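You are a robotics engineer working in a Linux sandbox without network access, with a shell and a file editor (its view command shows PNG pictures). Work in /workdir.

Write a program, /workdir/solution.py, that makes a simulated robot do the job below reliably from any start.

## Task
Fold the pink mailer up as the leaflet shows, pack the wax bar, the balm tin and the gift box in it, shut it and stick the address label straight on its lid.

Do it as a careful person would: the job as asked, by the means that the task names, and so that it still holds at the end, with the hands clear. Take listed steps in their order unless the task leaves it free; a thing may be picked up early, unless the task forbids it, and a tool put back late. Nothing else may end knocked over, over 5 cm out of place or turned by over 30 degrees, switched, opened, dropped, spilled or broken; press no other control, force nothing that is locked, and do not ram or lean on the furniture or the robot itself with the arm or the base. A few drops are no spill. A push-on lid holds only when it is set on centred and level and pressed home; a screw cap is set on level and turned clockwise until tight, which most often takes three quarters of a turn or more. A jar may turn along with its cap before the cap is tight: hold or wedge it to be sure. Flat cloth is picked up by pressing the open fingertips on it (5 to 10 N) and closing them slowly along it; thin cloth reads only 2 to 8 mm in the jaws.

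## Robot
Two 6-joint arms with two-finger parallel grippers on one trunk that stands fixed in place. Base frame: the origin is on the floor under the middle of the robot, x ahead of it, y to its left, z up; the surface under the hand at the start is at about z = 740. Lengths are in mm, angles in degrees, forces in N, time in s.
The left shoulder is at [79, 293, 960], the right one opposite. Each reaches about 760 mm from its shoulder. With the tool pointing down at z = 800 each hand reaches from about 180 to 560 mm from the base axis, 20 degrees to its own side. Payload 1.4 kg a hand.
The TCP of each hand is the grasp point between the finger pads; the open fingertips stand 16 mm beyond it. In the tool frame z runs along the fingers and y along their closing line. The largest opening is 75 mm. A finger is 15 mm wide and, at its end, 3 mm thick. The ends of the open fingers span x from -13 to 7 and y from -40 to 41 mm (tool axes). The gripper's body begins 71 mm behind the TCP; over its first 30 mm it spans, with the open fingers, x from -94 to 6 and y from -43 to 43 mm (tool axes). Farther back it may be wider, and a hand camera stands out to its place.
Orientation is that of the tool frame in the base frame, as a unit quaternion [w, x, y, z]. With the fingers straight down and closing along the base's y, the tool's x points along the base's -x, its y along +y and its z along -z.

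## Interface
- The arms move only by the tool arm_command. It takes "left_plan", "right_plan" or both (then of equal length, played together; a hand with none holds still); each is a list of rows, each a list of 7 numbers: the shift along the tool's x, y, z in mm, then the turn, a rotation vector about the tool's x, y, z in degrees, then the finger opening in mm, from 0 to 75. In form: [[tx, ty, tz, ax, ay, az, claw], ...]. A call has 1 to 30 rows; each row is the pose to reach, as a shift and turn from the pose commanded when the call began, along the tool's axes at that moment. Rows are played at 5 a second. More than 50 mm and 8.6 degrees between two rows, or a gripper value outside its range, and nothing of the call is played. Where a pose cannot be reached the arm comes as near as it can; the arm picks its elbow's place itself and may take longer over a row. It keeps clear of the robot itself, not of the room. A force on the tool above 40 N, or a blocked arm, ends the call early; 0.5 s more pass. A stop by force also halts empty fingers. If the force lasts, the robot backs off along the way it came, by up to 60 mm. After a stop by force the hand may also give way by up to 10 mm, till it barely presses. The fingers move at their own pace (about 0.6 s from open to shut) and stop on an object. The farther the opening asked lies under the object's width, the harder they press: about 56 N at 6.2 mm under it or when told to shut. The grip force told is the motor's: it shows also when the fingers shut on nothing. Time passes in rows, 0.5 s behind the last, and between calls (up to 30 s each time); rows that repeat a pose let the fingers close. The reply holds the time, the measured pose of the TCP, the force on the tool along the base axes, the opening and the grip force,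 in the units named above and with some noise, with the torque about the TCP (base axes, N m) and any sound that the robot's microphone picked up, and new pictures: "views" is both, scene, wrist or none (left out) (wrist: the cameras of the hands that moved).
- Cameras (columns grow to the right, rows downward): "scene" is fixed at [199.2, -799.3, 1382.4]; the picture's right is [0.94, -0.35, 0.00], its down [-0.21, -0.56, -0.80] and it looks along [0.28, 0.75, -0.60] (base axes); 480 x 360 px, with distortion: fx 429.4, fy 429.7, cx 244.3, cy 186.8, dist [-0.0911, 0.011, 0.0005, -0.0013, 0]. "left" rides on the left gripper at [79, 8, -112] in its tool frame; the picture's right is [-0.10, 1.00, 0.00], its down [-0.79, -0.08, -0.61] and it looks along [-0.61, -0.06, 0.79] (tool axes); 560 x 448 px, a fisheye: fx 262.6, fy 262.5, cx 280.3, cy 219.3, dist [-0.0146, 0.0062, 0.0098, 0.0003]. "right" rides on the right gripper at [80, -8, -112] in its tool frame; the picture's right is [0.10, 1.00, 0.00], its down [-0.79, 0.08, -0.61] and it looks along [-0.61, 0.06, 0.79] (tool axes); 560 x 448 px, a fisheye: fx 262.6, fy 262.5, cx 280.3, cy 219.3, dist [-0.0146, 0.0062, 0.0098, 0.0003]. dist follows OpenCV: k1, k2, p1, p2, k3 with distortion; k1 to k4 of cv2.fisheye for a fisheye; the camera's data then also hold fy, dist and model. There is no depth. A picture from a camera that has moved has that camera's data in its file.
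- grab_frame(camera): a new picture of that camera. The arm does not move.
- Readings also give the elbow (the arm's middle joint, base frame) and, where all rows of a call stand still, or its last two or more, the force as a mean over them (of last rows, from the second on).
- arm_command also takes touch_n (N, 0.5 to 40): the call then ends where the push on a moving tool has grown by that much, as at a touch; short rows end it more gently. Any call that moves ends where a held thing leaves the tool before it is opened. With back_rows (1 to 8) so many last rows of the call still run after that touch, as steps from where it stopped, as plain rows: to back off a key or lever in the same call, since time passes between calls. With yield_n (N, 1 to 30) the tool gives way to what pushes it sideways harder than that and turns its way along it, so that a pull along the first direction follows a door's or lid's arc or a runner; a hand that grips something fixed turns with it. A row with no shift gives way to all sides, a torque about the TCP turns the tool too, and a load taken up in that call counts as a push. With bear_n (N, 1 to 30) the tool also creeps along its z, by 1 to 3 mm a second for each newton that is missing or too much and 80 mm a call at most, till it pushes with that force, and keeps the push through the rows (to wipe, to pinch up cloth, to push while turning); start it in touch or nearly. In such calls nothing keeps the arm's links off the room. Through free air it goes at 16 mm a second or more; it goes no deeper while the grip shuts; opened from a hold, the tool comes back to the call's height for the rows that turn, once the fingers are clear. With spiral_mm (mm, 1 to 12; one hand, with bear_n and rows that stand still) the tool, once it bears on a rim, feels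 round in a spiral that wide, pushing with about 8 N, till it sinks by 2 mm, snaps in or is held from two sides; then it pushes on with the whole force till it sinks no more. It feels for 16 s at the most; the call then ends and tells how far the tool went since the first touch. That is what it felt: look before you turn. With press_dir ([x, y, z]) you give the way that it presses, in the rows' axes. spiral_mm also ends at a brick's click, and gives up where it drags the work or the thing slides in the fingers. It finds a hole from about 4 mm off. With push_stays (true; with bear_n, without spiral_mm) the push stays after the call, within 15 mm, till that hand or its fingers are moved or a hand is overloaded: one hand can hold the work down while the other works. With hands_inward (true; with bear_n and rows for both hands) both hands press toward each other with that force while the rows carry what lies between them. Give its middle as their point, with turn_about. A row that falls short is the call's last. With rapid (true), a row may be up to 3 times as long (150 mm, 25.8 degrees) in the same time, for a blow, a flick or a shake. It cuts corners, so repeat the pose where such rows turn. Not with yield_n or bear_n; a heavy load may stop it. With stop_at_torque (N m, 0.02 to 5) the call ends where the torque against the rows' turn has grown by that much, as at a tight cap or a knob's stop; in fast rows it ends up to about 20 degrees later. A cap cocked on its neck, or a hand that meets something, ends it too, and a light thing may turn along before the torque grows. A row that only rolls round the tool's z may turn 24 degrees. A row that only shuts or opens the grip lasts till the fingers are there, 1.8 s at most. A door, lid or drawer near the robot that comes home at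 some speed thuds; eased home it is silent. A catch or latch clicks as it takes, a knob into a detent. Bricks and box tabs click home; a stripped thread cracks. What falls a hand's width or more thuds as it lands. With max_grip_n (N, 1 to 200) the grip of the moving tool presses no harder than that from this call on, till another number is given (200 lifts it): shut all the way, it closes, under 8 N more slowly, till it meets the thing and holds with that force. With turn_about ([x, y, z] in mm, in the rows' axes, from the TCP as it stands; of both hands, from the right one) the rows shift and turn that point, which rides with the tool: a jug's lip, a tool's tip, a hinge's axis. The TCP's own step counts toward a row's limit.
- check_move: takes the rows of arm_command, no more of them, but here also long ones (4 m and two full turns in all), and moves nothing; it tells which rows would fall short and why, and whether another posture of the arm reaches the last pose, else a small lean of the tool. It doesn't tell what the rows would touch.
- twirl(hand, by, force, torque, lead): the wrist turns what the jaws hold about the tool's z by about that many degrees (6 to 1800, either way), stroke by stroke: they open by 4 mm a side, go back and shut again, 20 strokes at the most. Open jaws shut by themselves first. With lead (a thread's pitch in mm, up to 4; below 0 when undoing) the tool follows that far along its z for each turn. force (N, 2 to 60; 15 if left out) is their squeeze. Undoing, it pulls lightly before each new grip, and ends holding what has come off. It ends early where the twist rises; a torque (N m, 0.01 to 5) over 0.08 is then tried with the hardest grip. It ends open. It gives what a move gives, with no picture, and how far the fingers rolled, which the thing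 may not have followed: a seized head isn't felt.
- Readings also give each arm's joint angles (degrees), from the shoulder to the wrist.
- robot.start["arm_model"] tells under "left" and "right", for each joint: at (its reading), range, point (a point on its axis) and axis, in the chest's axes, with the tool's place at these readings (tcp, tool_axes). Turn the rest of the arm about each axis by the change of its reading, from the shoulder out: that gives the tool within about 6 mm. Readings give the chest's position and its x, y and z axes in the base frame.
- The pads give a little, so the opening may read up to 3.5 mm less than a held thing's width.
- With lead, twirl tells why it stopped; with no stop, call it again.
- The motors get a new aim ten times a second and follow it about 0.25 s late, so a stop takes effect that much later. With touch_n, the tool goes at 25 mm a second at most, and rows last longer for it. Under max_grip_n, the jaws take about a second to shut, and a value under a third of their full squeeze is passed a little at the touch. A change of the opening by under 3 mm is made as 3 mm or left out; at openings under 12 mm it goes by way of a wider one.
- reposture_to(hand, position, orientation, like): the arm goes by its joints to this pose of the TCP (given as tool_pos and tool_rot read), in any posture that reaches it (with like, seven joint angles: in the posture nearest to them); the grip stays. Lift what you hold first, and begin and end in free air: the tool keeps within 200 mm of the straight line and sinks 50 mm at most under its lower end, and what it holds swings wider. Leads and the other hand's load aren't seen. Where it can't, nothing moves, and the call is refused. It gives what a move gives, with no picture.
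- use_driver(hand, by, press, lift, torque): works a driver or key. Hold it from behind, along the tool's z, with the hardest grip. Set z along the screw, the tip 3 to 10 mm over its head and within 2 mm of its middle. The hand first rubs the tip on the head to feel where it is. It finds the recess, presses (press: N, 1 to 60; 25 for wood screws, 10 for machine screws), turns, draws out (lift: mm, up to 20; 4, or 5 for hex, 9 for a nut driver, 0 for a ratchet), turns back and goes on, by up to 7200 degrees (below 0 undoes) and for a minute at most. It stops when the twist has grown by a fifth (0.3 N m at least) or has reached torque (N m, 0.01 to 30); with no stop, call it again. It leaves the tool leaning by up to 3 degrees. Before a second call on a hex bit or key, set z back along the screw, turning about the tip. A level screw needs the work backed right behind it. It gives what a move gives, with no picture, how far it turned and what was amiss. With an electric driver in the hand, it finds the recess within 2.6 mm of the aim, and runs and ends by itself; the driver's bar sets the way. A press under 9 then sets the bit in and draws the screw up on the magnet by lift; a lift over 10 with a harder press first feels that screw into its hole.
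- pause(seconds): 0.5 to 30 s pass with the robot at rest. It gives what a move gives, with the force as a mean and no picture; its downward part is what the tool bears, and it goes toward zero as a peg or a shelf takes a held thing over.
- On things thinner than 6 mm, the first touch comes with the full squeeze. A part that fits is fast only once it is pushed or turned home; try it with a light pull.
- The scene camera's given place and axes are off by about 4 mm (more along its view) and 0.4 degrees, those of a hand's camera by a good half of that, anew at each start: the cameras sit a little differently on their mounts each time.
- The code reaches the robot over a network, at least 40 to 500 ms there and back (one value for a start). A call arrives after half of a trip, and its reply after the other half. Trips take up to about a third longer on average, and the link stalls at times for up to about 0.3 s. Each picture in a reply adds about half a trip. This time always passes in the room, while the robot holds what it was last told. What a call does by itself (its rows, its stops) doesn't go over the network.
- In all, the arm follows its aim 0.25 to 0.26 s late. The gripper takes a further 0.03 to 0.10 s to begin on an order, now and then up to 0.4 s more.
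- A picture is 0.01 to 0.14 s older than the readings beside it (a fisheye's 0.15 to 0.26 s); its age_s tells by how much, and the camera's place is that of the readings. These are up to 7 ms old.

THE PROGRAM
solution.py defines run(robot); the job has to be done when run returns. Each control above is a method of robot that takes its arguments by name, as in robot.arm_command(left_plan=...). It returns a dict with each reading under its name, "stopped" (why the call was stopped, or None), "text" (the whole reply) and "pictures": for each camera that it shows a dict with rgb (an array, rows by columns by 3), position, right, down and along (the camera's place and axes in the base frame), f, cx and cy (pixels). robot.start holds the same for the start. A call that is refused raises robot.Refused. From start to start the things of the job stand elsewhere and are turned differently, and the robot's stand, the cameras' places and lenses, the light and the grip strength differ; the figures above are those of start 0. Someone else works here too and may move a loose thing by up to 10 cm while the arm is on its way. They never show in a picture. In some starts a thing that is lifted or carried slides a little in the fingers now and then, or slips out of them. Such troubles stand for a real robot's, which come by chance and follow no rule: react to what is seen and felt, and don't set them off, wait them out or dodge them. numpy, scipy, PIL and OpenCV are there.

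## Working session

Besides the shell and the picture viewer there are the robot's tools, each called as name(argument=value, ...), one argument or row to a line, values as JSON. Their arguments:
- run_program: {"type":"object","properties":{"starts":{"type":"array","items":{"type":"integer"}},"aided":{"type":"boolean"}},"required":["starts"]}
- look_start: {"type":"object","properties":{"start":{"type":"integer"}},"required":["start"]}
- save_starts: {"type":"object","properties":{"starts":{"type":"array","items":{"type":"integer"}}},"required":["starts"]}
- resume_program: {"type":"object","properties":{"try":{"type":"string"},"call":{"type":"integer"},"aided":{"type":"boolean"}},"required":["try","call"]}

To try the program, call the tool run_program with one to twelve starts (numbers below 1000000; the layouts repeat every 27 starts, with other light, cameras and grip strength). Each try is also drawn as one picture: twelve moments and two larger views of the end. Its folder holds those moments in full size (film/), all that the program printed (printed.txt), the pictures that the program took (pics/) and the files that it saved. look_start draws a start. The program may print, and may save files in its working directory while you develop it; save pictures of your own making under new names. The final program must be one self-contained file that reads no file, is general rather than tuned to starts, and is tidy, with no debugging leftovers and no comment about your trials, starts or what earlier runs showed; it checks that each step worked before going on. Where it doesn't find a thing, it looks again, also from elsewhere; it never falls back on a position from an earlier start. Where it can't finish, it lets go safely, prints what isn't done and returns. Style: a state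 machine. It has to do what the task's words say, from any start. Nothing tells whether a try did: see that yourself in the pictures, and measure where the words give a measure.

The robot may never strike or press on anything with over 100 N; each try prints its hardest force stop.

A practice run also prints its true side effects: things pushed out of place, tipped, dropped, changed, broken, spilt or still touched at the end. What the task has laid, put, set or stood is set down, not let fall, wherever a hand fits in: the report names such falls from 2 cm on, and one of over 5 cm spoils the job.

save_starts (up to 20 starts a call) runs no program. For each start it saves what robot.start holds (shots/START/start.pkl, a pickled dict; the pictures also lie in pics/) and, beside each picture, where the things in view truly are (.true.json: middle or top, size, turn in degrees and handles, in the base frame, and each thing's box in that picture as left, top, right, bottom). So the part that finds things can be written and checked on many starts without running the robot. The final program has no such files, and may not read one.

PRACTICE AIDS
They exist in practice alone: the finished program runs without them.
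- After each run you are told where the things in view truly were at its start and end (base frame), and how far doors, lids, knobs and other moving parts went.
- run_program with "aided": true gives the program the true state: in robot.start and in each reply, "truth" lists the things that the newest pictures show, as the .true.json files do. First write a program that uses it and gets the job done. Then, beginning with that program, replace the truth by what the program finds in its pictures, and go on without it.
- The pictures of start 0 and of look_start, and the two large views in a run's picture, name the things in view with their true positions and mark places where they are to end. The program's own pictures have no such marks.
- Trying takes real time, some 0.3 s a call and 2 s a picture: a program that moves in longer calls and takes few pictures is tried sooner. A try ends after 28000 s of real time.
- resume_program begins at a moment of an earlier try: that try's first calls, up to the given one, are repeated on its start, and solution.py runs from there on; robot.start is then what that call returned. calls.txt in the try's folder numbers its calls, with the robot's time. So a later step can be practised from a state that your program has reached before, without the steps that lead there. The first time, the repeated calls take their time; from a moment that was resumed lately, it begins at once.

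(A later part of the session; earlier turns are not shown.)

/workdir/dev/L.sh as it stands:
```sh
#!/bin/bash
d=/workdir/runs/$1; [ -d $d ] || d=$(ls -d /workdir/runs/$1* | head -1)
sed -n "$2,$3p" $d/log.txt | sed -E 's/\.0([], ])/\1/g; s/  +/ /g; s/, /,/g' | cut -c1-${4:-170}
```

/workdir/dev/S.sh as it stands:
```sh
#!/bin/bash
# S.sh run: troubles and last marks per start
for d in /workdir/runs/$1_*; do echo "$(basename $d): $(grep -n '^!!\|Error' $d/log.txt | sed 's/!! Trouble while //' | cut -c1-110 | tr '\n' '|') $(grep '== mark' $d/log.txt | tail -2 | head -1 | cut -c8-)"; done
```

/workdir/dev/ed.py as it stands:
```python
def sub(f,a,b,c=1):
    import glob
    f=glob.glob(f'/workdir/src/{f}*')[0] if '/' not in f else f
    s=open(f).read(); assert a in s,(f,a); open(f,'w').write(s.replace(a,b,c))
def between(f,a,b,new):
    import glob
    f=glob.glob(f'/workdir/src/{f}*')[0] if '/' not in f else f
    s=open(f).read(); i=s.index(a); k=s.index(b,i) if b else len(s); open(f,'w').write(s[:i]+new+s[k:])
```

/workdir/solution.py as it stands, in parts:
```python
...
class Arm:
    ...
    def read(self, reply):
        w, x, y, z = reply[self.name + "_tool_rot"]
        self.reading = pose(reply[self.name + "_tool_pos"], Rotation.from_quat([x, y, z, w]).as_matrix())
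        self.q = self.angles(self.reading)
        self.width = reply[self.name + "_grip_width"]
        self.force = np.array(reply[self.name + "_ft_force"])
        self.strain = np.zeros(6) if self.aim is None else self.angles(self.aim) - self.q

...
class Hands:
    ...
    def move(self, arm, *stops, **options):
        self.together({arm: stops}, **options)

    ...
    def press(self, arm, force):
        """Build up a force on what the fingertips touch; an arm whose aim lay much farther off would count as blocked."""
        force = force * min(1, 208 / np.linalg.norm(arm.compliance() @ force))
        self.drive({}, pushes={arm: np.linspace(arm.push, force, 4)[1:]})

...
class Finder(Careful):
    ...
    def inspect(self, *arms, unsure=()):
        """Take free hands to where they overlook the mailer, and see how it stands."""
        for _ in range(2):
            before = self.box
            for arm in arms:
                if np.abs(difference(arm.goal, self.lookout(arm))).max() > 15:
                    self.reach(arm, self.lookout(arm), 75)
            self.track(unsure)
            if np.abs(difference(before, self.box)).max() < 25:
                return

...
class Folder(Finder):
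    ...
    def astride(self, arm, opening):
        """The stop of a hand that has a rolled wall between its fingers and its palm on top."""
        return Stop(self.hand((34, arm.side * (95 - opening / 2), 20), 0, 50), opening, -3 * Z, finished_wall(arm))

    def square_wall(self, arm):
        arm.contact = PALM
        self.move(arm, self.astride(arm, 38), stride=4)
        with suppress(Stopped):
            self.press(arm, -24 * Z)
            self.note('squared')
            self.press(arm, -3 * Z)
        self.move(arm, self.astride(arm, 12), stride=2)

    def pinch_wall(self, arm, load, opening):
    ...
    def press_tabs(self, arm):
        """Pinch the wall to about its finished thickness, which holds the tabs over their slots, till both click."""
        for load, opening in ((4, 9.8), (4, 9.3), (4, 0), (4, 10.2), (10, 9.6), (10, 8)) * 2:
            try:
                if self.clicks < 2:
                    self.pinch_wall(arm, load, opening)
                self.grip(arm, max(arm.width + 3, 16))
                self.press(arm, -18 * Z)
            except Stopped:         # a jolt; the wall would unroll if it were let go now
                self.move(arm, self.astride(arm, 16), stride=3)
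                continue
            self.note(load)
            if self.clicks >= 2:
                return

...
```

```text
truly, parts that move: pink mailer left inner wall turns from 90 (shut) to 0 (open) degrees: 0 at the start, 0 to 108.5 on the way, 89.8 at the end; pink mailer left wall top turns from 90 (shut) to 0 (open) degrees: 0 at the start, 0 to 98.4 on the way, 89.6 at the end; pink mailer left front ear turns from 90 (shut) to 0 (open) degrees: -0 at the start, -31.3 to 147 on the way, 89.5 at the end; pink mailer left outer wall turns from 90 (shut) to 0 (open) degrees: -0 at the start, -0 to 95.5 on the way, 89.6 at the end; pink mailer left back ear turns from 90 (shut) to 0 (open) degrees: 0 at the start, 0 to 141.6 on the way, 89.5 at the end; pink mailer front wall turns from 90 (shut) to 0 (open) degrees: 0 at the start, 0 to 148 on the way, 89.3 at the end; pink mailer right inner wall turns from 90 (shut) to 0 (open) degrees: 0 at the start, 0 to 107.9 on the way, 88.2 at the end; pink mailer right front ear turns from 90 (shut) to 0 (open) degrees: -0 at the start, -31.3 to 141 on the way, 89.5 at the end

start 1017: the program ran to its end; ended at 1511 s after 580 calls; force stops 0; side effects: none; picture: runs/148_start1017/film.png
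truly, at the start (base frame, mm): pink mailer middle [429.0, -98.0, 741.0], turned -78.0 degrees; wax bar middle [509.0, 248.0, 753.0], turned -83.0 degrees; pink mailer inside top [433.0, -97.0, 743.0], turned -78.0 degrees; balm tin middle [422.0, 233.0, 753.0], turned -72.0 degrees; gift box middle [596.0, 262.0, 753.0], turned -76.0 degrees; address label middle [503.0, -424.0, 815.0], turned -117.0 degrees; label feeder middle [537.0, -441.0, 777.0], turned -117.0 degrees; pink mailer right front ear middle [367.0, -229.0, 741.0], turned to -0.0 degrees (shut 90.0, open 0.0); pink mailer right inner wall middle [470.0, -291.0, 741.0], turned to 0.0 degrees (shut 90.0, open 0.0); pink mailer right wall top middle [463.0, -256.0, 741.0], turned to 0.0 degrees (shut 90.0, open 0.0); pink mailer right outer wall middle [455.0, -221.0, 741.0], turned to -0.0 degrees (shut 90.0, open 0.0); order tray middle [509.0, 248.0, 744.0], turned -80.0 degrees; pink mailer front wall middle [342.0, -117.0, 741.0], turned to 0.0 degrees (shut 90.0, open 0.0)
truly, at the end (base frame, mm): address label middle [422.0, -40.0, 806.0], turned -91.0 degrees; pink mailer left wall top middle [418.0, 73.0, 807.0], turned to 88.6 degrees (shut 90.0, open 0.0); pink mailer right wall top middle [417.0, -108.0, 807.0], turned to 88.7 degrees (shut 90.0, open 0.0); pink mailer left lid wing middle [419.0, 65.0, 780.0], turned to 89.1 degrees (shut 90.0, open 0.0); pink mailer left outer wall middle [418.0, 76.0, 774.0], turned to 89.6 degrees (shut 90.0, open 0.0); pink mailer right lid wing middle [418.0, -100.0, 780.0], turned to 89.6 degrees (shut 90.0, open 0.0); pink mailer right outer wall middle [417.0, -111.0, 774.0], turned to 89.6 degrees (shut 90.0, open 0.0); pink mailer left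 inner wall middle [418.0, 69.0, 775.0], turned to 90.8 degrees (shut 90.0, open 0.0); pink mailer right inner wall middle [417.0, -104.0, 775.0], turned to 90.7 degrees (shut 90.0, open 0.0); pink mailer lid middle [418.0, -17.0, 804.0], turned to 91.5 degrees (shut 90.0, open 0.0); pink mailer front wall middle [360.0, -17.0, 774.0], turned to 89.4 degrees (shut 90.0, open 0.0); order tray middle [509.0, 248.0, 744.0], turned -80.0 degrees; label feeder middle [537.0, -442.0, 777.0], turned -117.0 degrees
truly, parts that move: pink mailer right front ear turns from 90 (shut) to 0 (open) degrees: -0 at the start, -27.9 to 146.4 on the way, 89.5 at the end; pink mailer right inner wall turns from 90 (shut) to 0 (open) degrees: 0 at the start, 0 to 109 on the way, 90.7 at the end; pink mailer right wall top turns from 90 (shut) to 0 (open) degrees: 0 at the start, 0 to 98.1 on the way, 88.7 at the end; pink mailer right outer wall turns from 90 (shut) to 0 (open) degrees: -0 at the start, -0 to 95.8 on the way, 89.6 at the end; pink mailer front wall turns from 90 (shut) to 0 (open) degrees: 0 at the start, 0 to 147.1 on the way, 89.4 at the end; pink mailer left front ear turns from 90 (shut) to 0 (open) degrees: -0 at the start, -27.9 to 151.3 on the way, 89.5 at the end; pink mailer left outer wall turns from 90 (shut) to 0 (open) degrees: -0 at the start, -0 to 96 on the way, 89.6 at the end; pink mailer back wall turns from 90 (shut) to 0 (open) degrees: -0 at the start, -0 to 91.2 on the way, 90.9 at the end

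start 1018: the program ran to its end; ended at 1304 s after 547 calls; force stops 0; side effects: none; picture: runs/148_start1018/film.png
truly, at the start (base frame, mm): pink mailer middle [387.0, 24.0, 741.0], turned -104.0 degrees; wax bar middle [463.0, 353.0, 753.0], turned -96.0 degrees; pink mailer inside top [391.0, 23.0, 743.0], turned -104.0 degrees; balm tin middle [376.0, 357.0, 753.0], turned -85.0 degrees; gift box middle [551.0, 349.0, 753.0], turned -89.0 degrees; address label middle [465.0, -332.0, 815.0], turned -106.0 degrees; label feeder middle [502.0, -343.0, 777.0], turned -106.0 degrees; pink mailer right inner wall middle [340.0, -168.0, 741.0], turned to 0.0 degrees (shut 90.0, open 0.0); pink mailer right wall top middle [348.0, -133.0, 741.0], turned to 0.0 degrees (shut 90.0, open 0.0); pink mailer right outer wall middle [357.0, -98.0, 741.0], turned to -0.0 degrees (shut 90.0, open 0.0); order tray middle [463.0, 353.0, 744.0], turned -93.0 degrees; orange t-shirt middle [611.0, -519.0, 770.0], its own corners (two of the hem, then the upper outer ends) [[623.0, -551.0, 749.0], [629.0, -525.0, 741.0], [698.0, -461.0, 741.0], [512.0, -546.0, 742.0]], the middle of its top edge [595.0, -476.0, 742.0], 22% lying open; pink mailer right back ear middle [445.0, -108.0, 741.0], turned to 0.0 degrees (shut 90.0, open 0.0); pink mailer right front ear middle [274.0, -67.0, 741.0], turned to -0.0 degrees (shut 90.0, open 0.0); pink mailer right lid wing middle [533.0, -121.0, 741.0], turned to 0.0 degrees (shut 90.0, open 0.0)
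truly, at the end (base frame, mm): address label middle [432.0, -17.0, 806.0], turned -94.0 degrees; pink mailer left wall top middle [437.0, 94.0, 807.0], turned to 87.6 degrees (shut 90.0, open 0.0); pink mailer right wall top middle [429.0, -86.0, 807.0], turned to 89.4 degrees (shut 90.0, open 0.0); pink mailer left lid wing middle [438.0, 86.0, 780.0], turned to 89.6 degrees (shut 90.0, open 0.0); pink mailer left outer wall middle [437.0, 97.0, 774.0], turned to 89.6 degrees (shut 90.0, open 0.0); pink mailer right lid wing middle [431.0, -79.0, 780.0], turned to 89.1 degrees (shut 90.0, open 0.0); pink mailer right outer wall middle [429.0, -90.0, 774.0], turned to 89.6 degrees (shut 90.0, open 0.0); pink mailer left inner wall middle [436.0, 90.0, 775.0], turned to 91.8 degrees (shut 90.0, open 0.0); pink mailer right inner wall middle [430.0, -83.0, 775.0], turned to 90.0 degrees (shut 90.0, open 0.0); pink mailer lid middle [433.0, 4.0, 804.0], turned to 91.4 degrees (shut 90.0, open 0.0); pink mailer front wall middle [376.0, 6.0, 774.0], turned to 89.4 degrees (shut 90.0, open 0.0); label feeder middle [502.0, -343.0, 777.0], turned -106.0 degrees; order tray middle [463.0, 353.0, 744.0], turned -93.0 degrees
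truly, parts that move: pink mailer right inner wall turns from 90 (shut) to 0 (open) degrees: 0 at the start, 0 to 99 on the way, 90 at the end; pink mailer right wall top turns from 90 (shut) to 0 (open) degrees: 0 at the start, 0 to 98.8 on the way, 89.4 at the end; pink mailer right outer wall turns from 90 (shut) to 0 (open) degrees: -0 at the start, -0 to 95.9 on the way, 89.6 at the end; pink mailer right back ear turns from 90 (shut) to 0 (open) degrees: 0 at the start, 0 to 144.4 on the way, 89.5 at the end; pink mailer right front ear turns from 90 (shut) to 0 (open) degrees: -0 at the start, -8.2 to 139.4 on the way, 89.5 at the end; pink mailer right lid wing turns from 90 (shut) to 0 (open) degrees: 0 at the start, -1.5 to 149.9 on the way, 89.1 at the end; pink mailer front wall turns from 90 (shut) to 0 (open) degrees: 0 at the start, 0 to 138.9 on the way, 89.4 at the end; pink mailer back wall turns from 90 (shut) to 0 (open) degrees: -0 at the start, -0 to 91.2 on the way, 91 at the end

start 1019: the program ran to its end; ended at 1348 s after 516 calls; force stops 0; side effects: none; picture: runs/148_start1019/film.png
truly, at the start (base frame, mm): pink mailer middle [387.0, 71.0, 741.0], turned -92.0 degrees; wax bar middle [432.0, 408.0, 753.0], turned -81.0 degrees; pink mailer inside top [391.0, 71.0, 743.0], turned -92.0 degrees; balm tin middle [346.0, 390.0, 753.0], turned -70.0 degrees; gift box middle [518.0, 426.0, 753.0], turned -74.0 degrees; address label middle [430.0, -255.0, 815.0], turned -113.0 degrees; pink mailer left inner wall middle [393.0, 268.0, 741.0], turned to 0.0 degrees (shut 90.0, open 0.0); pink mailer left wall top middle [392.0, 233.0, 741.0], turned to 0.0 degrees (shut 90.0, open 0.0); pink mailer left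 outer wall middle [391.0, 197.0, 741.0], turned to -0.0 degrees (shut 90.0, open 0.0); order tray middle [432.0, 408.0, 744.0], turned -78.0 degrees; pink mailer left front ear middle [303.0, 189.0, 741.0], turned to -0.0 degrees (shut 90.0, open 0.0); label feeder middle [466.0, -270.0, 777.0], turned -113.0 degrees; pink mailer left back ear middle [478.0, 183.0, 741.0], turned to 0.0 degrees (shut 90.0, open 0.0); pink mailer front wall middle [298.0, 74.0, 741.0], turned to 0.0 degrees (shut 90.0, open 0.0); pink mailer right inner wall middle [380.0, -126.0, 741.0], turned to 0.0 degrees (shut 90.0, open 0.0); pink mailer left lid wing middle [567.0, 171.0, 741.0], turned to 0.0 degrees (shut 90.0, open 0.0)
truly, at the end (base frame, mm): address label middle [417.0, 8.0, 806.0], turned -94.0 degrees; pink mailer left wall top middle [419.0, 124.0, 807.0], turned to 89.5 degrees (shut 90.0, open 0.0); pink mailer right wall top middle [410.0, -56.0, 807.0], turned to 88.6 degrees (shut 90.0, open 0.0); pink mailer left lid wing middle [420.0, 116.0, 780.0], turned to 89.1 degrees (shut 90.0, open 0.0); pink mailer left outer wall middle [420.0, 127.0, 774.0], turned to 89.6 degrees (shut 90.0, open 0.0); pink mailer right lid wing middle [412.0, -48.0, 780.0], turned to 89.1 degrees (shut 90.0, open 0.0); pink mailer right outer wall middle [410.0, -59.0, 774.0], turned to 89.6 degrees (shut 90.0, open 0.0); pink mailer left inner wall middle [419.0, 120.0, 775.0], turned to 89.9 degrees (shut 90.0, open 0.0); pink mailer right inner wall middle [410.0, -52.0, 775.0], turned to 90.8 degrees (shut 90.0, open 0.0); pink mailer lid middle [415.0, 34.0, 804.0], turned to 91.3 degrees (shut 90.0, open 0.0); pink mailer front wall middle [358.0, 37.0, 774.0], turned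 to 89.3 degrees (shut 90.0, open 0.0); label feeder middle [466.0, -270.0, 777.0], turned -113.0 degrees; order tray middle [432.0, 408.0, 744.0], turned -78.0 degrees; orange t-shirt middle [611.0, -469.0, 770.0], its own corners (two of the hem, then the upper outer ends) [[623.0, -501.0, 749.0], [629.0, -475.0, 741.0], [698.0, -411.0, 741.0], [512.0, -496.0, 742.0]], the middle of its top edge [595.0, -426.0, 742.0], 22% lying open
truly, parts that move: pink mailer left inner wall turns from 90 (shut) to 0 (open) degrees: 0 at the start, 0 to 100 on the way, 89.9 at the end; pink mailer left wall top turns from 90 (shut) to 0 (open) degrees: 0 at the start, 0 to 92.6 on the way, 89.5 at the end; pink mailer left outer wall turns from 90 (shut) to 0 (open) degrees: -0 at the start, -0 to 95.3 on the way, 89.6 at the end; pink mailer left front ear turns from 90 (shut) to 0 (open) degrees: -0 at the start, -22.4 to 125.4 on the way, 89.5 at the end; pink mailer left back ear turns from 90 (shut) to 0 (open) degrees: 0 at the start, 0 to 143.5 on the way, 89.5 at the end; pink mailer front wall turns from 90 (shut) to 0 (open) degrees: 0 at the start, 0 to 144.6 on the way, 89.3 at the end; pink mailer right inner wall turns from 90 (shut) to 0 (open) degrees: 0 at the start, 0 to 109.9 on the way, 90.8 at the end; pink mailer left lid wing turns from 90 (shut) to 0 (open) degrees: 0 at the start, -2.3 to 150.7 on the way, 89.1 at the end

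start 1020: the program ran to its end; ended at 1683 s after 644 calls; force stops 2, the hardest at 41 N; side effects: none; picture: runs/148_start1020/film.png
truly, at the start (base frame, mm): pink mailer middle [406.0, -129.0, 741.0], turned -68.0 degrees; wax bar middle [484.0, 183.0, 753.0], turned -118.0 degrees; pink mailer inside top [410.0, -127.0, 743.0], turned -68.0 degrees; balm tin middle [405.0, 221.0, 753.0], turned -107.0 degrees; gift box middle [563.0, 145.0, 753.0], turned -111.0 degrees; address label middle [448.0, -442.0, 815.0], turned -113.0 degrees; pink mailer front wall middle [324.0, -162.0, 741.0], turned to 0.0 degrees (shut 90.0, open 0.0); pink mailer right front ear middle [369.0, -268.0, 741.0], turned to -0.0 degrees (shut 90.0, open 0.0); pink mailer right outer wall middle [454.0, -245.0, 741.0], turned to -0.0 degrees (shut 90.0, open 0.0); pink mailer right wall top middle [468.0, -278.0, 741.0], turned to 0.0 degrees (shut 90.0, open 0.0); pink mailer left front ear middle [281.0, -56.0, 741.0], turned to -0.0 degrees (shut 90.0, open 0.0); pink mailer right inner wall middle [481.0, -311.0, 741.0], turned to 0.0 degrees (shut 90.0, open 0.0); pink mailer back wall middle [488.0, -95.0, 741.0], turned to -0.0 degrees (shut 90.0, open 0.0); pink mailer left outer wall middle [358.0, -12.0, 741.0], turned to -0.0 degrees (shut 90.0, open 0.0); pink mailer right back ear middle [531.0, -201.0, 741.0], turned to 0.0 degrees (shut 90.0, open 0.0); pink mailer left wall top middle [344.0, 21.0, 741.0], turned to 0.0 degrees (shut 90.0, open 0.0)
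truly, at the end (base frame, mm): address label middle [459.0, -97.0, 806.0], turned -73.0 degrees; pink mailer left wall top middle [418.0, 10.0, 807.0], turned to 81.7 degrees (shut 90.0, open 0.0); pink mailer right wall top middle [472.0, -162.0, 807.0], turned to 88.5 degrees (shut 90.0, open 0.0); pink mailer right outer wall middle [473.0, -165.0, 774.0], turned to 89.6 degrees (shut 90.0, open 0.0); pink mailer right lid wing middle [471.0, -154.0, 780.0], turned to 89.1 degrees (shut 90.0, open 0.0); pink mailer left outer wall middle [417.0, 13.0, 774.0], turned to 89.6 degrees (shut 90.0, open 0.0); pink mailer left inner wall middle [419.0, 6.0, 776.0], turned to 97.6 degrees (shut 90.0, open 0.0); pink mailer right inner wall middle [471.0, -159.0, 775.0], turned to 90.8 degrees (shut 90.0, open 0.0); pink mailer lid middle [446.0, -76.0, 804.0], turned to 91.3 degrees (shut 90.0, open 0.0); pink mailer front wall middle [391.0, -93.0, 774.0], turned to 89.3 degrees (shut 90.0, open 0.0); order tray middle [484.0, 183.0, 744.0], turned -115.0 degrees; label feeder middle [483.0, -457.0, 777.0], turned -113.0 degrees; mailer leaflet middle [821.0, -158.0, 873.0], turned -78.0 degrees
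truly, parts that move: pink mailer front wall turns from 90 (shut) to 0 (open) degrees: 0 at the start, 0 to 147.2 on the way, 89.3 at the end; pink mailer right front ear turns from 90 (shut) to 0 (open) degrees: -0 at the start, -28 to 143.4 on the way, 89.5 at the end; pink mailer right outer wall turns from 90 (shut) to 0 (open) degrees: -0 at the start, -0 to 95.3 on the way, 89.6 at the end; pink mailer right wall top turns from 90 (shut) to 0 (open) degrees: 0 at the start, 0 to 98.5 on the way, 88.5 at the end; pink mailer left front ear turns from 90 (shut) to 0 (open) degrees: -0 at the start, -28 to 146.8 on the way, 89.5 at the end; pink mailer right inner wall turns from 90 (shut) to 0 (open) degrees: 0 at the start, 0 to 107 on the way, 90.8 at the end; pink mailer back wall turns from 90 (shut) to 0 (open) degrees: -0 at the start, -0 to 91.2 on the way, 91.1 at the end; pink mailer left outer wall turns from 90 (shut) to 0 (open) degrees: -0 at the start, -0 to 95.3 on the way, 89.6 at the end

start 1021: the program ran to its end; ended at 1374 s after 548 calls; force stops 0; side effects: none; picture: runs/148_start1021/film.png
truly, at the start (base frame, mm): pink mailer middle [362.0, -144.0, 741.0], turned -53.0 degrees; wax bar middle [478.0, 206.0, 753.0], turned -105.0 degrees; pink mailer inside top [365.0, -142.0, 743.0], turned -53.0 degrees; balm tin middle [392.0, 224.0, 753.0], turned -94.0 degrees; gift box middle [564.0, 188.0, 753.0], turned -98.0 degrees; address label middle [474.0, -445.0, 815.0], turned -118.0 degrees; pink mailer front wall middle [291.0, -198.0, 741.0], turned to 0.0 degrees (shut 90.0, open 0.0); pink mailer left front ear middle [222.0, -106.0, 741.0], turned to -0.0 degrees (shut 90.0, open 0.0); pink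 mailer left outer wall middle [285.0, -44.0, 741.0], turned to -0.0 degrees (shut 90.0, open 0.0); pink mailer left wall top middle [264.0, -15.0, 741.0], turned to -0.0 degrees (shut 90.0, open 0.0); pink mailer back wall middle [433.0, -90.0, 741.0], turned to -0.0 degrees (shut 90.0, open 0.0); pink mailer left back ear middle [362.0, 1.0, 741.0], turned to 0.0 degrees (shut 90.0, open 0.0); pink mailer left inner wall middle [242.0, 13.0, 741.0], turned to 0.0 degrees (shut 90.0, open 0.0); pink mailer right front ear middle [362.0, -289.0, 741.0], turned to -0.0 degrees (shut 90.0, open 0.0); pink mailer right outer wall middle [438.0, -244.0, 741.0], turned to -0.0 degrees (shut 90.0, open 0.0); pink mailer right back ear middle [501.0, -182.0, 741.0], turned to 0.0 degrees (shut 90.0, open 0.0)
truly, at the end (base frame, mm): address label middle [435.0, -41.0, 806.0], turned -88.0 degrees; pink mailer left wall top middle [427.0, 71.0, 807.0], turned to 89.0 degrees (shut 90.0, open 0.0); pink mailer right wall top middle [433.0, -109.0, 807.0], turned to 86.6 degrees (shut 90.0, open 0.0); pink mailer left lid wing middle [429.0, 64.0, 780.0], turned to 89.1 degrees (shut 90.0, open 0.0); pink mailer left outer wall middle [427.0, 75.0, 774.0], turned to 89.6 degrees (shut 90.0, open 0.0); pink mailer left inner wall middle [427.0, 68.0, 775.0], turned to 90.3 degrees (shut 90.0, open 0.0); pink mailer right outer wall middle [433.0, -112.0, 774.0], turned to 89.6 degrees (shut 90.0, open 0.0); pink mailer right lid wing middle [434.0, -101.0, 780.0], turned to 89.1 degrees (shut 90.0, open 0.0); pink mailer right inner wall middle [433.0, -105.0, 775.0], turned to 92.8 degrees (shut 90.0, open 0.0); pink mailer lid middle [430.0, -19.0, 804.0], turned to 91.3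 degrees (shut 90.0, open 0.0); order tray middle [478.0, 206.0, 744.0], turned -102.0 degrees; pink mailer front wall middle [373.0, -21.0, 774.0], turned to 89.3 degrees (shut 90.0, open 0.0); label feeder middle [508.0, -462.0, 777.0], turned -118.0 degrees; mailer leaflet middle [821.0, -151.0, 873.0], turned -97.0 degrees
truly, parts that move: pink mailer front wall turns from 90 (shut) to 0 (open) degrees: 0 at the start, 0 to 147.4 on the way, 89.3 at the end; pink mailer left front ear turns from 90 (shut) to 0 (open) degrees: -0 at the start, -28.8 to 150.2 on the way, 89.5 at the end; pink mailer left outer wall turns from 90 (shut) to 0 (open) degrees: -0 at the start, -0 to 95.3 on the way, 89.6 at the end; pink mailer left wall top turns from 90 (shut) to 0 (open) degrees: -0 at the start, -0 to 98.7 on the way, 89 at the end; pink mailer back wall turns from 90 (shut) to 0 (open) degrees: -0 at the start, -0 to 91.2 on the way, 91.1 at the end; pink mailer left back ear turns from 90 (shut) to 0 (open) degrees: 0 at the start, 0 to 142.6 on the way, 89.5 at the end; pink mailer left inner wall turns from 90 (shut) to 0 (open) degrees: 0 at the start, 0 to 108.9 on the way, 90.3 at the end; pink mailer right front ear turns from 90 (shut) to 0 (open) degrees: -0 at the start, -28.8 to 143.2 on the way, 89.5 at the end

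start 1022: the program ran to its end; ended at 1395 s after 634 calls; force stops 0; side effects: none; picture: runs/148_start1022/film.png
truly, at the start (base frame, mm): pink mailer middle [310.0, -15.0, 741.0], turned -98.0 degrees; wax bar middle [410.0, 358.0, 753.0], turned -95.0 degrees; pink mailer inside top [314.0, -16.0, 743.0], turned -98.0 degrees; balm tin middle [322.0, 361.0, 753.0], turned -84.0 degrees; gift box middle [498.0, 356.0, 753.0], turned -88.0 degrees; address label middle [398.0, -315.0, 815.0], turned -100.0 degrees; pink mailer front wall middle [222.0, -2.0, 741.0], turned to 0.0 degrees (shut 90.0, open 0.0); pink mailer right front ear middle [206.0, -116.0, 741.0], turned to -0.0 degrees (shut 90.0, open 0.0); pink mailer right outer wall middle [291.0, -140.0, 741.0], turned to -0.0 degrees (shut 90.0, open 0.0); pink mailer back wall middle [398.0, -29.0, 741.0], turned to -0.0 degrees (shut 90.0, open 0.0); pink mailer right wall top middle [286.0, -176.0, 741.0], turned to 0.0 degrees (shut 90.0, open 0.0); pink mailer left front ear middle [240.0, 111.0, 741.0], turned to -0.0 degrees (shut 90.0, open 0.0); pink mailer left outer wall middle [328.0, 109.0, 741.0], turned to -0.0 degrees (shut 90.0, open 0.0); pink mailer right back ear middle [380.0, -142.0, 741.0], turned to 0.0 degrees (shut 90.0, open 0.0); pink mailer left inner wall middle [339.0, 179.0, 741.0], turned to 0.0 degrees (shut 90.0, open 0.0); pink mailer left wall top middle [333.0, 145.0, 741.0], turned to 0.0 degrees (shut 90.0, open 0.0)
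truly, at the end (base frame, mm): address label middle [431.0, -16.0, 806.0], turned -96.0 degrees; pink mailer left wall top middle [437.0, 94.0, 807.0], turned to 89.9 degrees (shut 90.0, open 0.0); pink mailer right wall top middle [420.0, -86.0, 807.0], turned to 88.5 degrees (shut 90.0, open 0.0); pink mailer left outer wall middle [437.0, 97.0, 774.0], turned to 89.6 degrees (shut 90.0, open 0.0); pink mailer left lid wing middle [437.0, 85.0, 780.0], turned to 90.2 degrees (shut 90.0, open 0.0); pink mailer right outer wall middle [420.0, -89.0, 774.0], turned to 89.6 degrees (shut 90.0, open 0.0); pink mailer right lid wing middle [422.0, -78.0, 780.0], turned to 89.1 degrees (shut 90.0, open 0.0); pink mailer left inner wall middle [436.0, 90.0, 775.0], turned to 89.5 degrees (shut 90.0, open 0.0); pink mailer right inner wall middle [420.0, -82.0, 775.0], turned to 90.9 degrees (shut 90.0, open 0.0); pink mailer lid middle [429.0, 4.0, 804.0], turned to 91.3 degrees (shut 90.0, open 0.0); pink mailer front wall middle [372.0, 9.0, 774.0], turned to 89.3 degrees (shut 90.0, open 0.0); label feeder middle [436.0, -321.0, 777.0], turned -100.0 degrees; order tray middle [410.0, 358.0, 744.0], turned -92.0 degrees; mailer leaflet middle [797.0, 21.0, 873.0], turned -94.0 degrees; black project board middle [495.0, 205.0, 519.0], turned -90.0 degrees; orange t-shirt middle [561.0, -519.0, 770.0], its own corners (two of the hem, then the upper outer ends) [[573.0, -551.0, 749.0], [579.0, -525.0, 741.0], [648.0, -461.0, 741.0], [462.0, -546.0, 742.0]], the middle of its top edge [545.0, -476.0, 742.0], 22% lying open
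truly, parts that move: pink mailer front wall turns from 90 (shut) to 0 (open) degrees: 0 at the start, 0 to 144 on the way, 89.3 at the end; pink mailer right front ear turns from 90 (shut) to 0 (open) degrees: -0 at the start, -20.5 to 141.5 on the way, 89.5 at the end; pink mailer right outer wall turns from 90 (shut) to 0 (open) degrees: -0 at the start, -0 to 95.7 on the way, 89.6 at the end; pink mailer back wall turns from 90 (shut) to 0 (open) degrees: -0 at the start, -0 to 91.2 on the way, 91.1 at the end; pink mailer right wall top turns from 90 (shut) to 0 (open) degrees: 0 at the start, 0 to 98.9 on the way, 88.5 at the end; pink mailer left front ear turns from 90 (shut) to 0 (open) degrees: -0 at the start, -20.5 to 162.7 on the way, 89.5 at the end; pink mailer left outer wall turns from 90 (shut) to 0 (open) degrees: -0 at the start, -0 to 96.3 on the way, 89.6 at the end; pink mailer right back ear turns from 90 (shut) to 0 (open) degrees: 0 at the start, 0 to 143.6 on the way, 89.5 at the end
```

```bash
cd /workdir && dev/S.sh 148; for d in runs/148_*; do awk '/mark rolling|mark packing0/{if(s)printf "%d ",n; n=0; s=/rolling/} /\] pinched/{n++}' $d/log.txt; echo -n "| "; done
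```

```text
148_start1002:   None 574 t 1284.3
148_start1012:   None 551 t 1287.7
148_start1013:   None 535 t 1429.8
148_start1014:   None 546 t 1335.4
148_start1015: 100:rolling the left wall: the arm was stopped: stopped in row 8 (right hand): the force on the tool passed it|119:packing: the wax bar has been moved.|  None 541 t 1368.9
148_start1016: 141:packing: the wax bar has been moved.|  None 601 t 1316.9
148_start1017: 141:packing: the balm tin has been moved.|  None 580 t 1509.8
148_start1018: 32:raising the front wall: the front stands at 72 degrees.|  None 547 t 1303.6
148_start1019:   None 516 t 1346.5
148_start1020: 24:raising the front wall: the front has slipped off the finger.|35:raising the front wall: the front has slipped off the finger.|71:folding the left ears: the left front ear stands at -1 degrees.|131:rolling the left wall: the arm was stopped: stopped in row 8 (right hand): the force on the tool passed it|248:tucking the flap in: the arm was stopped: stopped in row 3 (right hand): the force on the tool passed its |  None 644 t 1681.4
148_start1021:   None 548 t 1373.4
148_start1022: 42:placing the blank: the blank does not come along.|52:raising the front wall: the front has slipped off the finger.|  None 634 t 1394.7
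4 4 | 3 3 | 1 2 | 2 2 | 0 0 2 | 3 3 | 2 3 | 2 0 | 1 2 | 0 0 2 | 3 2 | 2 1 | 
```

```bash
cd /workdir; dev/L.sh 148_start1015 93 104 200; echo; dev/L.sh 148_start1020 125 135 200; for s in 1002 1012 1016; do echo $s; n=$(grep -n "mark rolling_the_left" runs/148_start$s/log.txt | head -1 | cut -d: -f1); dev/L.sh 148_start$s $n $((n+32)) 150 | grep "pinched\|heard\|^\[[0-9]*\] [0-9]" | sed -E 's/\[[0-9]+,[-0-9]+,[0-9]+\] -?[0-9]+ [0-9] //; s/front=[0-9.]+ //; s/back=[0-9.]+ //'; done
```

```text
== mark rolling_the_left_wall 255 t 622.1
[259] upright [407,-10,742] -1 0 LO=90 LT=7 LI=6 | l (31,89,119) (-1,-1,0) F(-2,2,1) w11
[260] rolled [407,-10,741] -1 0 front=86 LT=98 LI=41 | l (31,74,37) (0,-3,2) F(-1,0,2) w41
[262] squared LI=52 | l (33,74,19) (-1,-2,-1) F(2,-1,24) w38
 ! 264 stopped in row 8 (right hand): the force on the tool passed its limit at 40 N (the readings are from after the stop); the commanded pose is now the measured one
 ! 266 heard: click,click

!! Trouble while rolling the left wall: the arm was stopped: stopped in row 8 (right hand): the force on the tool passed its limit at 40 N (the readings are from after the stop); the commanded pose is
[273] seen (409,-12,-1) [ 2.4 4.4 -0. ] sh0.99 front=83/88 LT=114/80 RFE=84/88
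== mark rolling_the_left_wall+ 273 t 666.5
[283] seen (409,-13,-2) [ 2.1 -0.9 -0.5] sh0.97 LO=90/90 LT=90/81 LI=90/99
== mark rolling_the_right_wall 283 t 694.1

[317] upright front=86.6 LO=90 LT=7 LI=6 | l (29,90,119) (-2,0,-1) F(-2,2,1) w12
[318] rolled [415,-8,741] 2 0 LFE=89 LT=98 LI=40 | l (30,74,36) (-1,-3,1) F(-2,0,2) w43
[320] squared LI=54 | l (32,75,16) (-2,-1,-4) F(1,-3,25) w37
 ! 322 stopped in row 8 (right hand): the force on the tool passed its limit at 40 N (the readings are from after the stop); the commanded pose is now the measured one
 ! 324 heard: click,click

!! Trouble while rolling the left wall: the arm was stopped: stopped in row 8 (right hand): the force on the tool passed its limit at 40 N (the readings are from after the stop); the commanded pose is
[331] seen (418,-8,2) [ 2.6 3.8 -0.2] sh0.99 LT=114/80
== mark rolling_the_left_wall+ 331 t 851.9
[341] seen (418,-9,1) [ 1.3 -2. -0.6] sh0.97 LO=90/90 LT=90/81 LI=90/99 RFE=87
== mark rolling_the_right_wall 341 t 881.2
1002
[302] pinched LFE=90 LT=70 LI=110 RO=23 | l (30,84,15) (-4,-5,-5) F(0,-2,24) w8
[304] 4 | l (33,84,21) (-1,-5,1) F(-2,-1,17) w15
[310] pinched | l (31,84,15) (-3,-5,-5) F(0,-3,25) w10
[312] 4 | l (35,84,21) (1,-5,1) F(0,-3,14) w16
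[318] pinched | l (32,84,15) (-2,-5,-5) F(1,-4,24) w8
[320] 4 | l (35,84,22) (1,-5,2) F(-1,-3,14) w15
 ! 323 heard: click,click
[323] pinched LT=83 LI=97 | l (34,86,18) (0,-3,-2) F(-1,-3,18) w10
[325] 4 LT=86 LI=93 | l (33,83,18) (-1,-6,-2) F(1,-3,18) w15
[349] pinched RT=70 RI=107 | l (28,89,35) (0,-1,-1) F(1,-1,9) w9 r (32,-85,18) (-2,4,-2) F(0,-2,29) w11
[351] 4 | r (35,-84,25) (1,5,5) F(2,0,12) w16
[357] pinched | r (33,-86,20) (-1,3,0) F(-1,-1,28) w10
[359] 4 | r (36,-83,25) (2,6,5) F(-1,1,15) w16
[365] pinched RI=110 | r (33,-86,20) (-1,3,0) F(0,0,28) w8
[367] 4 | r (37,-84,26) (3,5,6) F(0,2,13) w15
 ! 370 heard: click,click
[370] pinched RT=85 RI=95 | r (34,-84,23) (0,5,3) F(-1,-1,21) w10
[372] 4 RT=89 RI=90 | r (33,-84,22) (-1,5,2) F(1,1,21) w16
1012
[271] pinched LT=70 LI=107 | l (32,86,19) (-2,-3,-1) F(0,0,29) w11
[273] 4 | l (36,85,25) (2,-4,5) F(-2,-2,17) w16
[279] pinched RO=22 | l (34,88,20) (0,-1,0) F(-1,-1,27) w10
[281] 4 | l (37,84,25) (3,-5,5) F(0,-2,15) w16
[287] pinched LT=75 | l (34,89,20) (0,0,0) F(-3,-2,27) w9
 ! 288 heard: click,click
[289] 4 LT=91 LI=89 | l (36,86,22) (2,-3,2) F(-1,-2,14) w15
[313] pinched RT=71 RI=104 | r (31,-85,19) (-3,4,-1) F(0,-5,32) w12
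[315] 4 | r (35,-83,26) (1,6,6) F(0,1,14) w16
[321] pinched RI=108 | r (32,-86,21) (-2,3,1) F(0,-2,28) w11
[323] 4 | r (36,-83,26) (2,6,6) F(-1,1,15) w15
[329] pinched | r (32,-86,21) (-2,3,1) F(0,0,29) w9
 ! 330 heard: click,click
[331] 4 RT=90 RI=89 | r (34,-82,24) (0,7,4) F(0,1,13) w16
1016
[306] pinched LT=70 LI=105 RO=29 | l (32,87,19) (-2,-2,-1) F(1,0,28) w12
[308] 4 | l (35,84,24) (1,-5,4) F(-2,-2,16) w16
[314] pinched LI=108 | l (33,88,19) (-1,-1,-1) F(-1,1,28) w11
[316] 4 | l (36,84,24) (2,-5,4) F(-3,-2,15) w16
[322] pinched LT=75 LI=105 | l (33,89,19) (-1,0,-1) F(-1,-2,27) w9
 ! 323 heard: click,click
[324] 4 LT=90 LI=89 | l (35,85,22) (1,-4,2) F(0,-3,14) w15
[348] pinched RT=71 RI=104 | r (33,-87,20) (-1,2,0) F(1,-3,35) w12
[350] 4 | r (37,-85,25) (3,4,5) F(-1,-1,16) w16
[356] pinched RI=108 | r (34,-87,22) (0,2,2) F(-2,-2,31) w11
[358] 4 | r (37,-84,25) (3,5,5) F(-2,0,16) w16
[364] pinched | r (34,-89,22) (0,0,2) F(-2,-2,29) w9
 ! 365 heard: click,click
[370] 4 RT=92 RI=88 | r (37,-83,24) (3,4,4) F(-1,1,21) w18
```

```bash
cd /workdir && python3 - <<'EOF'
exec(open('dev/ed.py').read())
sub('60','''        self.move(arm, self.astride(arm, 12), stride=2)
''','''        for _ in range(2):
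            with suppress(Stopped):
                return self.move(arm, self.astride(arm, 12), stride=2)
''')
sub('60','''        """Pinch the wall to about its finished thickness, which holds the tabs over their slots, till both click."""
        for load, opening in ((4, 9.8), (4, 9.3), (4, 0), (4, 10.2), (10, 9.6), (10, 8)) * 2:''',
'''        """Pinch the wall hard, or just so far that its tabs stand over their slots, till both click; then press it home."""
        for load, opening in ((4, 0), (4, 9.3), (4, 10.2), (4, 8.5), (10, 7), (6, 9.8)) * 2:''')
sub('60','self.press(arm, -18 * Z)','self.press(arm, -22 * Z)')
EOF
python3 dev/final.py && cp solution.py bak/final_149.py && rm -rf bak/src_149 && cp -r src bak/src_149
```

```text
undefined set()
unused set()
unread attributes set()
unset attributes set()
lines 2644 longest 133 over 130: 7
```

run_program(
  starts=[2022,2023,2024,2025,2028,2031,2033,2036,2039,2041,2046,2048],
  aided=false,
)

```text
start 2022: the program ran to its end; ended at 1188 s after 519 calls; force stops 0; side effects: none; picture: runs/149_start2022/film.png
truly, at the start (base frame, mm): pink mailer middle [388.0, -10.0, 741.0], turned -97.0 degrees; wax bar middle [474.0, 311.0, 753.0], turned -97.0 degrees; pink mailer inside top [392.0, -11.0, 743.0], turned -97.0 degrees; balm tin middle [386.0, 317.0, 753.0], turned -86.0 degrees; gift box middle [561.0, 306.0, 753.0], turned -90.0 degrees; address label middle [449.0, -345.0, 815.0], turned -88.0 degrees; label feeder middle [487.0, -344.0, 777.0], turned -88.0 degrees; pink mailer right inner wall middle [365.0, -206.0, 741.0], turned to 0.0 degrees (shut 90.0, open 0.0); pink mailer right wall top middle [369.0, -171.0, 741.0], turned to 0.0 degrees (shut 90.0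, open 0.0); pink mailer right outer wall middle [373.0, -136.0, 741.0], turned to -0.0 degrees (shut 90.0, open 0.0); pink mailer right front ear middle [288.0, -115.0, 741.0], turned to -0.0 degrees (shut 90.0, open 0.0); order tray middle [474.0, 311.0, 744.0], turned -94.0 degrees; pink mailer right back ear middle [462.0, -135.0, 741.0], turned to 0.0 degrees (shut 90.0, open 0.0); orange t-shirt middle [611.0, -569.0, 770.0], its own corners (two of the hem, then the upper outer ends) [[623.0, -601.0, 749.0], [629.0, -575.0, 741.0], [698.0, -511.0, 741.0], [512.0, -596.0, 742.0]], the middle of its top edge [595.0, -526.0, 742.0], 22% lying open
truly, at the end (base frame, mm): address label middle [430.0, -26.0, 806.0], turned -95.0 degrees; pink mailer left wall top middle [435.0, 90.0, 806.0], turned to 90.6 degrees (shut 90.0, open 0.0); pink mailer right wall top middle [420.0, -90.0, 807.0], turned to 89.0 degrees (shut 90.0, open 0.0); pink mailer left lid wing middle [436.0, 82.0, 780.0], turned to 89.1 degrees (shut 90.0, open 0.0); pink mailer left outer wall middle [435.0, 93.0, 774.0], turned to 89.6 degrees (shut 90.0, open 0.0); pink mailer right lid wing middle [422.0, -82.0, 780.0], turned to 89.1 degrees (shut 90.0, open 0.0); pink mailer right outer wall middle [420.0, -93.0, 774.0], turned to 89.6 degrees (shut 90.0, open 0.0); pink mailer left inner wall middle [435.0, 86.0, 774.0], turned to 88.8 degrees (shut 90.0, open 0.0); pink mailer right inner wall middle [420.0, -86.0, 775.0], turned to 90.4 degrees (shut 90.0, open 0.0); pink mailer lid middle [428.0, 0.0, 804.0], turned to 91.4 degrees (shut 90.0, open 0.0); pink mailer front wall middle [371.0, 5.0, 774.0], turned to 89.3 degrees (shut 90.0, open 0.0); order tray middle [474.0, 311.0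, 744.0], turned -94.0 degrees; label feeder middle [487.0, -344.0, 777.0], turned -88.0 degrees
truly, parts that move: pink mailer right inner wall turns from 90 (shut) to 0 (open) degrees: 0 at the start, 0 to 108.1 on the way, 90.4 at the end; pink mailer right wall top turns from 90 (shut) to 0 (open) degrees: 0 at the start, 0 to 98.8 on the way, 89 at the end; pink mailer right outer wall turns from 90 (shut) to 0 (open) degrees: -0 at the start, -0.1 to 95.3 on the way, 89.6 at the end; pink mailer right front ear turns from 90 (shut) to 0 (open) degrees: -0 at the start, -27.9 to 141.1 on the way, 89.5 at the end; pink mailer right back ear turns from 90 (shut) to 0 (open) degrees: 0 at the start, 0 to 145.8 on the way, 89.5 at the end; pink mailer front wall turns from 90 (shut) to 0 (open) degrees: 0 at the start, 0 to 147 on the way, 89.3 at the end; pink mailer back wall turns from 90 (shut) to 0 (open) degrees: -0 at the start, -0 to 91.2 on the way, 91 at the end; pink mailer right lid wing turns from 90 (shut) to 0 (open) degrees: 0 at the start, -1.5 to 149.1 on the way, 89.1 at the end

start 2023: the program ran to its end; ended at 1165 s after 507 calls; force stops 0; side effects: none; picture: runs/149_start2023/film.png
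truly, at the start (base frame, mm): pink mailer middle [416.0, -2.0, 741.0], turned -96.0 degrees; wax bar middle [455.0, 336.0, 753.0], turned -116.0 degrees; pink mailer inside top [420.0, -3.0, 743.0], turned -96.0 degrees; balm tin middle [374.0, 371.0, 753.0], turned -105.0 degrees; gift box middle [536.0, 301.0, 753.0], turned -109.0 degrees; address label middle [476.0, -334.0, 815.0], turned -92.0 degrees; label feeder middle [514.0, -335.0, 777.0], turned -92.0 degrees; pink mailer right inner wall middle [394.0, -198.0, 741.0], turned to 0.0 degrees (shut 90.0, open 0.0); pink mailer right wall top middle [398.0, -163.0, 741.0], turned to 0.0 degrees (shut 90.0, open 0.0); order tray middle [455.0, 336.0, 744.0], turned -113.0 degrees; pink mailer right outer wall middle [402.0, -127.0, 741.0], turned to -0.0 degrees (shut 90.0, open 0.0); pink mailer right front ear middle [316.0, -106.0, 741.0], turned to -0.0 degrees (shut 90.0, open 0.0); orange t-shirt middle [611.0, -519.0, 770.0], its own corners (two of the hem, then the upper outer ends) [[623.0, -551.0, 749.0], [629.0, -525.0, 741.0], [698.0, -461.0, 741.0], [512.0, -546.0, 742.0]], the middle of its top edge [595.0, -476.0, 742.0], 22% lying open; pink mailer right back ear middle [490.0, -126.0, 741.0], turned to 0.0 degrees (shut 90.0, open 0.0)
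truly, at the end (base frame, mm): address label middle [416.0, -37.0, 806.0], turned -89.0 degrees; pink mailer right wall top middle [417.0, -107.0, 807.0], turned to 88.5 degrees (shut 90.0, open 0.0); pink mailer left wall top middle [411.0, 73.0, 807.0], turned to 90.0 degrees (shut 90.0, open 0.0); pink mailer right lid wing middle [418.0, -100.0, 780.0], turned to 89.1 degrees (shut 90.0, open 0.0); pink mailer right outer wall middle [417.0, -111.0, 774.0], turned to 89.6 degrees (shut 90.0, open 0.0); pink mailer left lid wing middle [413.0, 65.0, 780.0], turned to 89.1 degrees (shut 90.0, open 0.0); pink mailer left outer wall middle [411.0, 76.0, 774.0], turned to 89.6 degrees (shut 90.0, open 0.0); pink mailer right inner wall middle [417.0, -104.0, 775.0], turned to 90.9 degrees (shut 90.0, open 0.0); pink mailer left inner wall middle [411.0, 69.0, 775.0], turned to 89.3 degrees (shut 90.0, open 0.0); pink mailer lid middle [414.0, -17.0, 804.0], turned to 91.3 degrees (shut 90.0, open 0.0); pink mailer front wall middle [357.0, -19.0, 774.0], turned to 89.3 degrees (shut 90.0, open 0.0); pink mailer back wall middle [470.0, -15.0, 774.0], turned to 91.1 degrees (shut 90.0, open 0.0); label feeder middle [514.0, -335.0, 777.0], turned -92.0 degrees; order tray middle [455.0, 336.0, 744.0], turned -113.0 degrees; orange t-shirt middle [611.0, -519.0, 770.0], its own corners (two of the hem, then the upper outer ends) [[623.0, -551.0, 749.0], [629.0, -525.0, 741.0], [698.0, -461.0, 741.0], [512.0, -546.0, 742.0]], the middle of its top edge [595.0, -476.0, 742.0], 22% lying open
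truly, parts that move: pink mailer right inner wall turns from 90 (shut) to 0 (open) degrees: 0 at the start, 0 to 110.2 on the way, 90.9 at the end; pink mailer right wall top turns from 90 (shut) to 0 (open) degrees: 0 at the start, 0 to 98.5 on the way, 88.5 at the end; pink mailer right outer wall turns from 90 (shut) to 0 (open) degrees: -0 at the start, -0 to 95.3 on the way, 89.6 at the end; pink mailer right front ear turns from 90 (shut) to 0 (open) degrees: -0 at the start, -30.9 to 142.3 on the way, 89.5 at the end; pink mailer right back ear turns from 90 (shut) to 0 (open) degrees: 0 at the start, 0 to 144.3 on the way, 89.5 at the end; pink mailer front wall turns from 90 (shut) to 0 (open) degrees: 0 at the start, 0 to 147.8 on the way, 89.3 at the end; pink mailer back wall turns from 90 (shut) to 0 (open) degrees: -0 at the start, -0.1 to 91.2 on the way, 91.1 at the end; pink mailer right lid wing turns from 90 (shut) to 0 (open) degrees: 0 at the start, -1.1 to 150.5 on the way, 89.1 at the end

start 2024: the program ran to its end; ended at 1389 s after 555 calls; force stops 0; side effects: none; picture: runs/149_start2024/film.png
truly, at the start (base frame, mm): pink mailer middle [318.0, -86.0, 741.0], turned -78.0 degrees; wax bar middle [428.0, 274.0, 753.0], turned -109.0 degrees; pink mailer inside top [322.0, -85.0, 743.0], turned -78.0 degrees; balm tin middle [343.0, 298.0, 753.0], turned -98.0 degrees; gift box middle [513.0, 249.0, 753.0], turned -102.0 degrees; address label middle [425.0, -404.0, 815.0], turned -107.0 degrees; pink mailer front wall middle [232.0, -104.0, 741.0], turned to 0.0 degrees (shut 90.0, open 0.0); pink mailer back wall middle [406.0, -68.0, 741.0], turned to -0.0 degrees (shut 90.0, open 0.0); pink mailer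 right outer wall middle [344.0, -209.0, 741.0], turned to -0.0 degrees (shut 90.0, open 0.0); pink mailer left outer wall middle [293.0, 37.0, 741.0], turned to -0.0 degrees (shut 90.0, open 0.0); pink mailer right front ear middle [256.0, -217.0, 741.0], turned to -0.0 degrees (shut 90.0, open 0.0); pink mailer right back ear middle [428.0, -181.0, 741.0], turned to 0.0 degrees (shut 90.0, open 0.0); pink mailer left front ear middle [209.0, 8.0, 741.0], turned to -0.0 degrees (shut 90.0, open 0.0); pink mailer left back ear middle [381.0, 45.0, 741.0], turned to 0.0 degrees (shut 90.0, open 0.0); pink mailer right wall top middle [352.0, -244.0, 741.0], turned to 0.0 degrees (shut 90.0, open 0.0); pink mailer left wall top middle [285.0, 72.0, 741.0], turned to 0.0 degrees (shut 90.0, open 0.0)
truly, at the end (base frame, mm): address label middle [425.0, -28.0, 806.0], turned -92.0 degrees; pink mailer left wall top middle [424.0, 84.0, 807.0], turned to 90.1 degrees (shut 90.0, open 0.0); pink mailer right wall top middle [422.0, -96.0, 807.0], turned to 89.2 degrees (shut 90.0, open 0.0); pink mailer left lid wing middle [425.0, 76.0, 780.0], turned to 89.1 degrees (shut 90.0, open 0.0); pink mailer left outer wall middle [424.0, 88.0, 774.0], turned to 89.6 degrees (shut 90.0, open 0.0); pink mailer right outer wall middle [422.0, -100.0, 774.0], turned to 89.6 degrees (shut 90.0, open 0.0); pink mailer right lid wing middle [423.0, -88.0, 780.0], turned to 89.1 degrees (shut 90.0, open 0.0); pink mailer left inner wall middle [424.0, 80.0, 775.0], turned to 89.3 degrees (shut 90.0, open 0.0); pink mailer right inner wall middle [422.0, -92.0, 775.0], turned to 90.2 degrees (shut 90.0, open 0.0); pink mailer lid middle [424.0, -6.0, 804.0], turned to 91.3 degrees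 (shut 90.0, open 0.0); order tray middle [428.0, 274.0, 744.0], turned -106.0 degrees; pink mailer front wall middle [366.0, -5.0, 774.0], turned to 89.3 degrees (shut 90.0, open 0.0); label feeder middle [461.0, -415.0, 777.0], turned -107.0 degrees; mailer leaflet middle [775.0, -96.0, 873.0], turned -86.0 degrees
truly, parts that move: pink mailer front wall turns from 90 (shut) to 0 (open) degrees: 0 at the start, 0 to 147.2 on the way, 89.3 at the end; pink mailer back wall turns from 90 (shut) to 0 (open) degrees: -0 at the start, -0.1 to 91.2 on the way, 91.1 at the end; pink mailer right outer wall turns from 90 (shut) to 0 (open) degrees: -0 at the start, -0 to 95.2 on the way, 89.6 at the end; pink mailer left outer wall turns from 90 (shut) to 0 (open) degrees: -0 at the start, -0.1 to 95.6 on the way, 89.6 at the end; pink mailer right front ear turns from 90 (shut) to 0 (open) degrees: -0 at the start, -28.2 to 144.5 on the way, 89.5 at the end; pink mailer right back ear turns from 90 (shut) to 0 (open) degrees: 0 at the start, 0 to 144.8 on the way, 89.5 at the end; pink mailer left front ear turns from 90 (shut) to 0 (open) degrees: -0 at the start, -28.2 to 148.3 on the way, 89.5 at the end; pink mailer left back ear turns from 90 (shut) to 0 (open) degrees: 0 at the start, 0 to 141.5 on the way, 89.5 at the end

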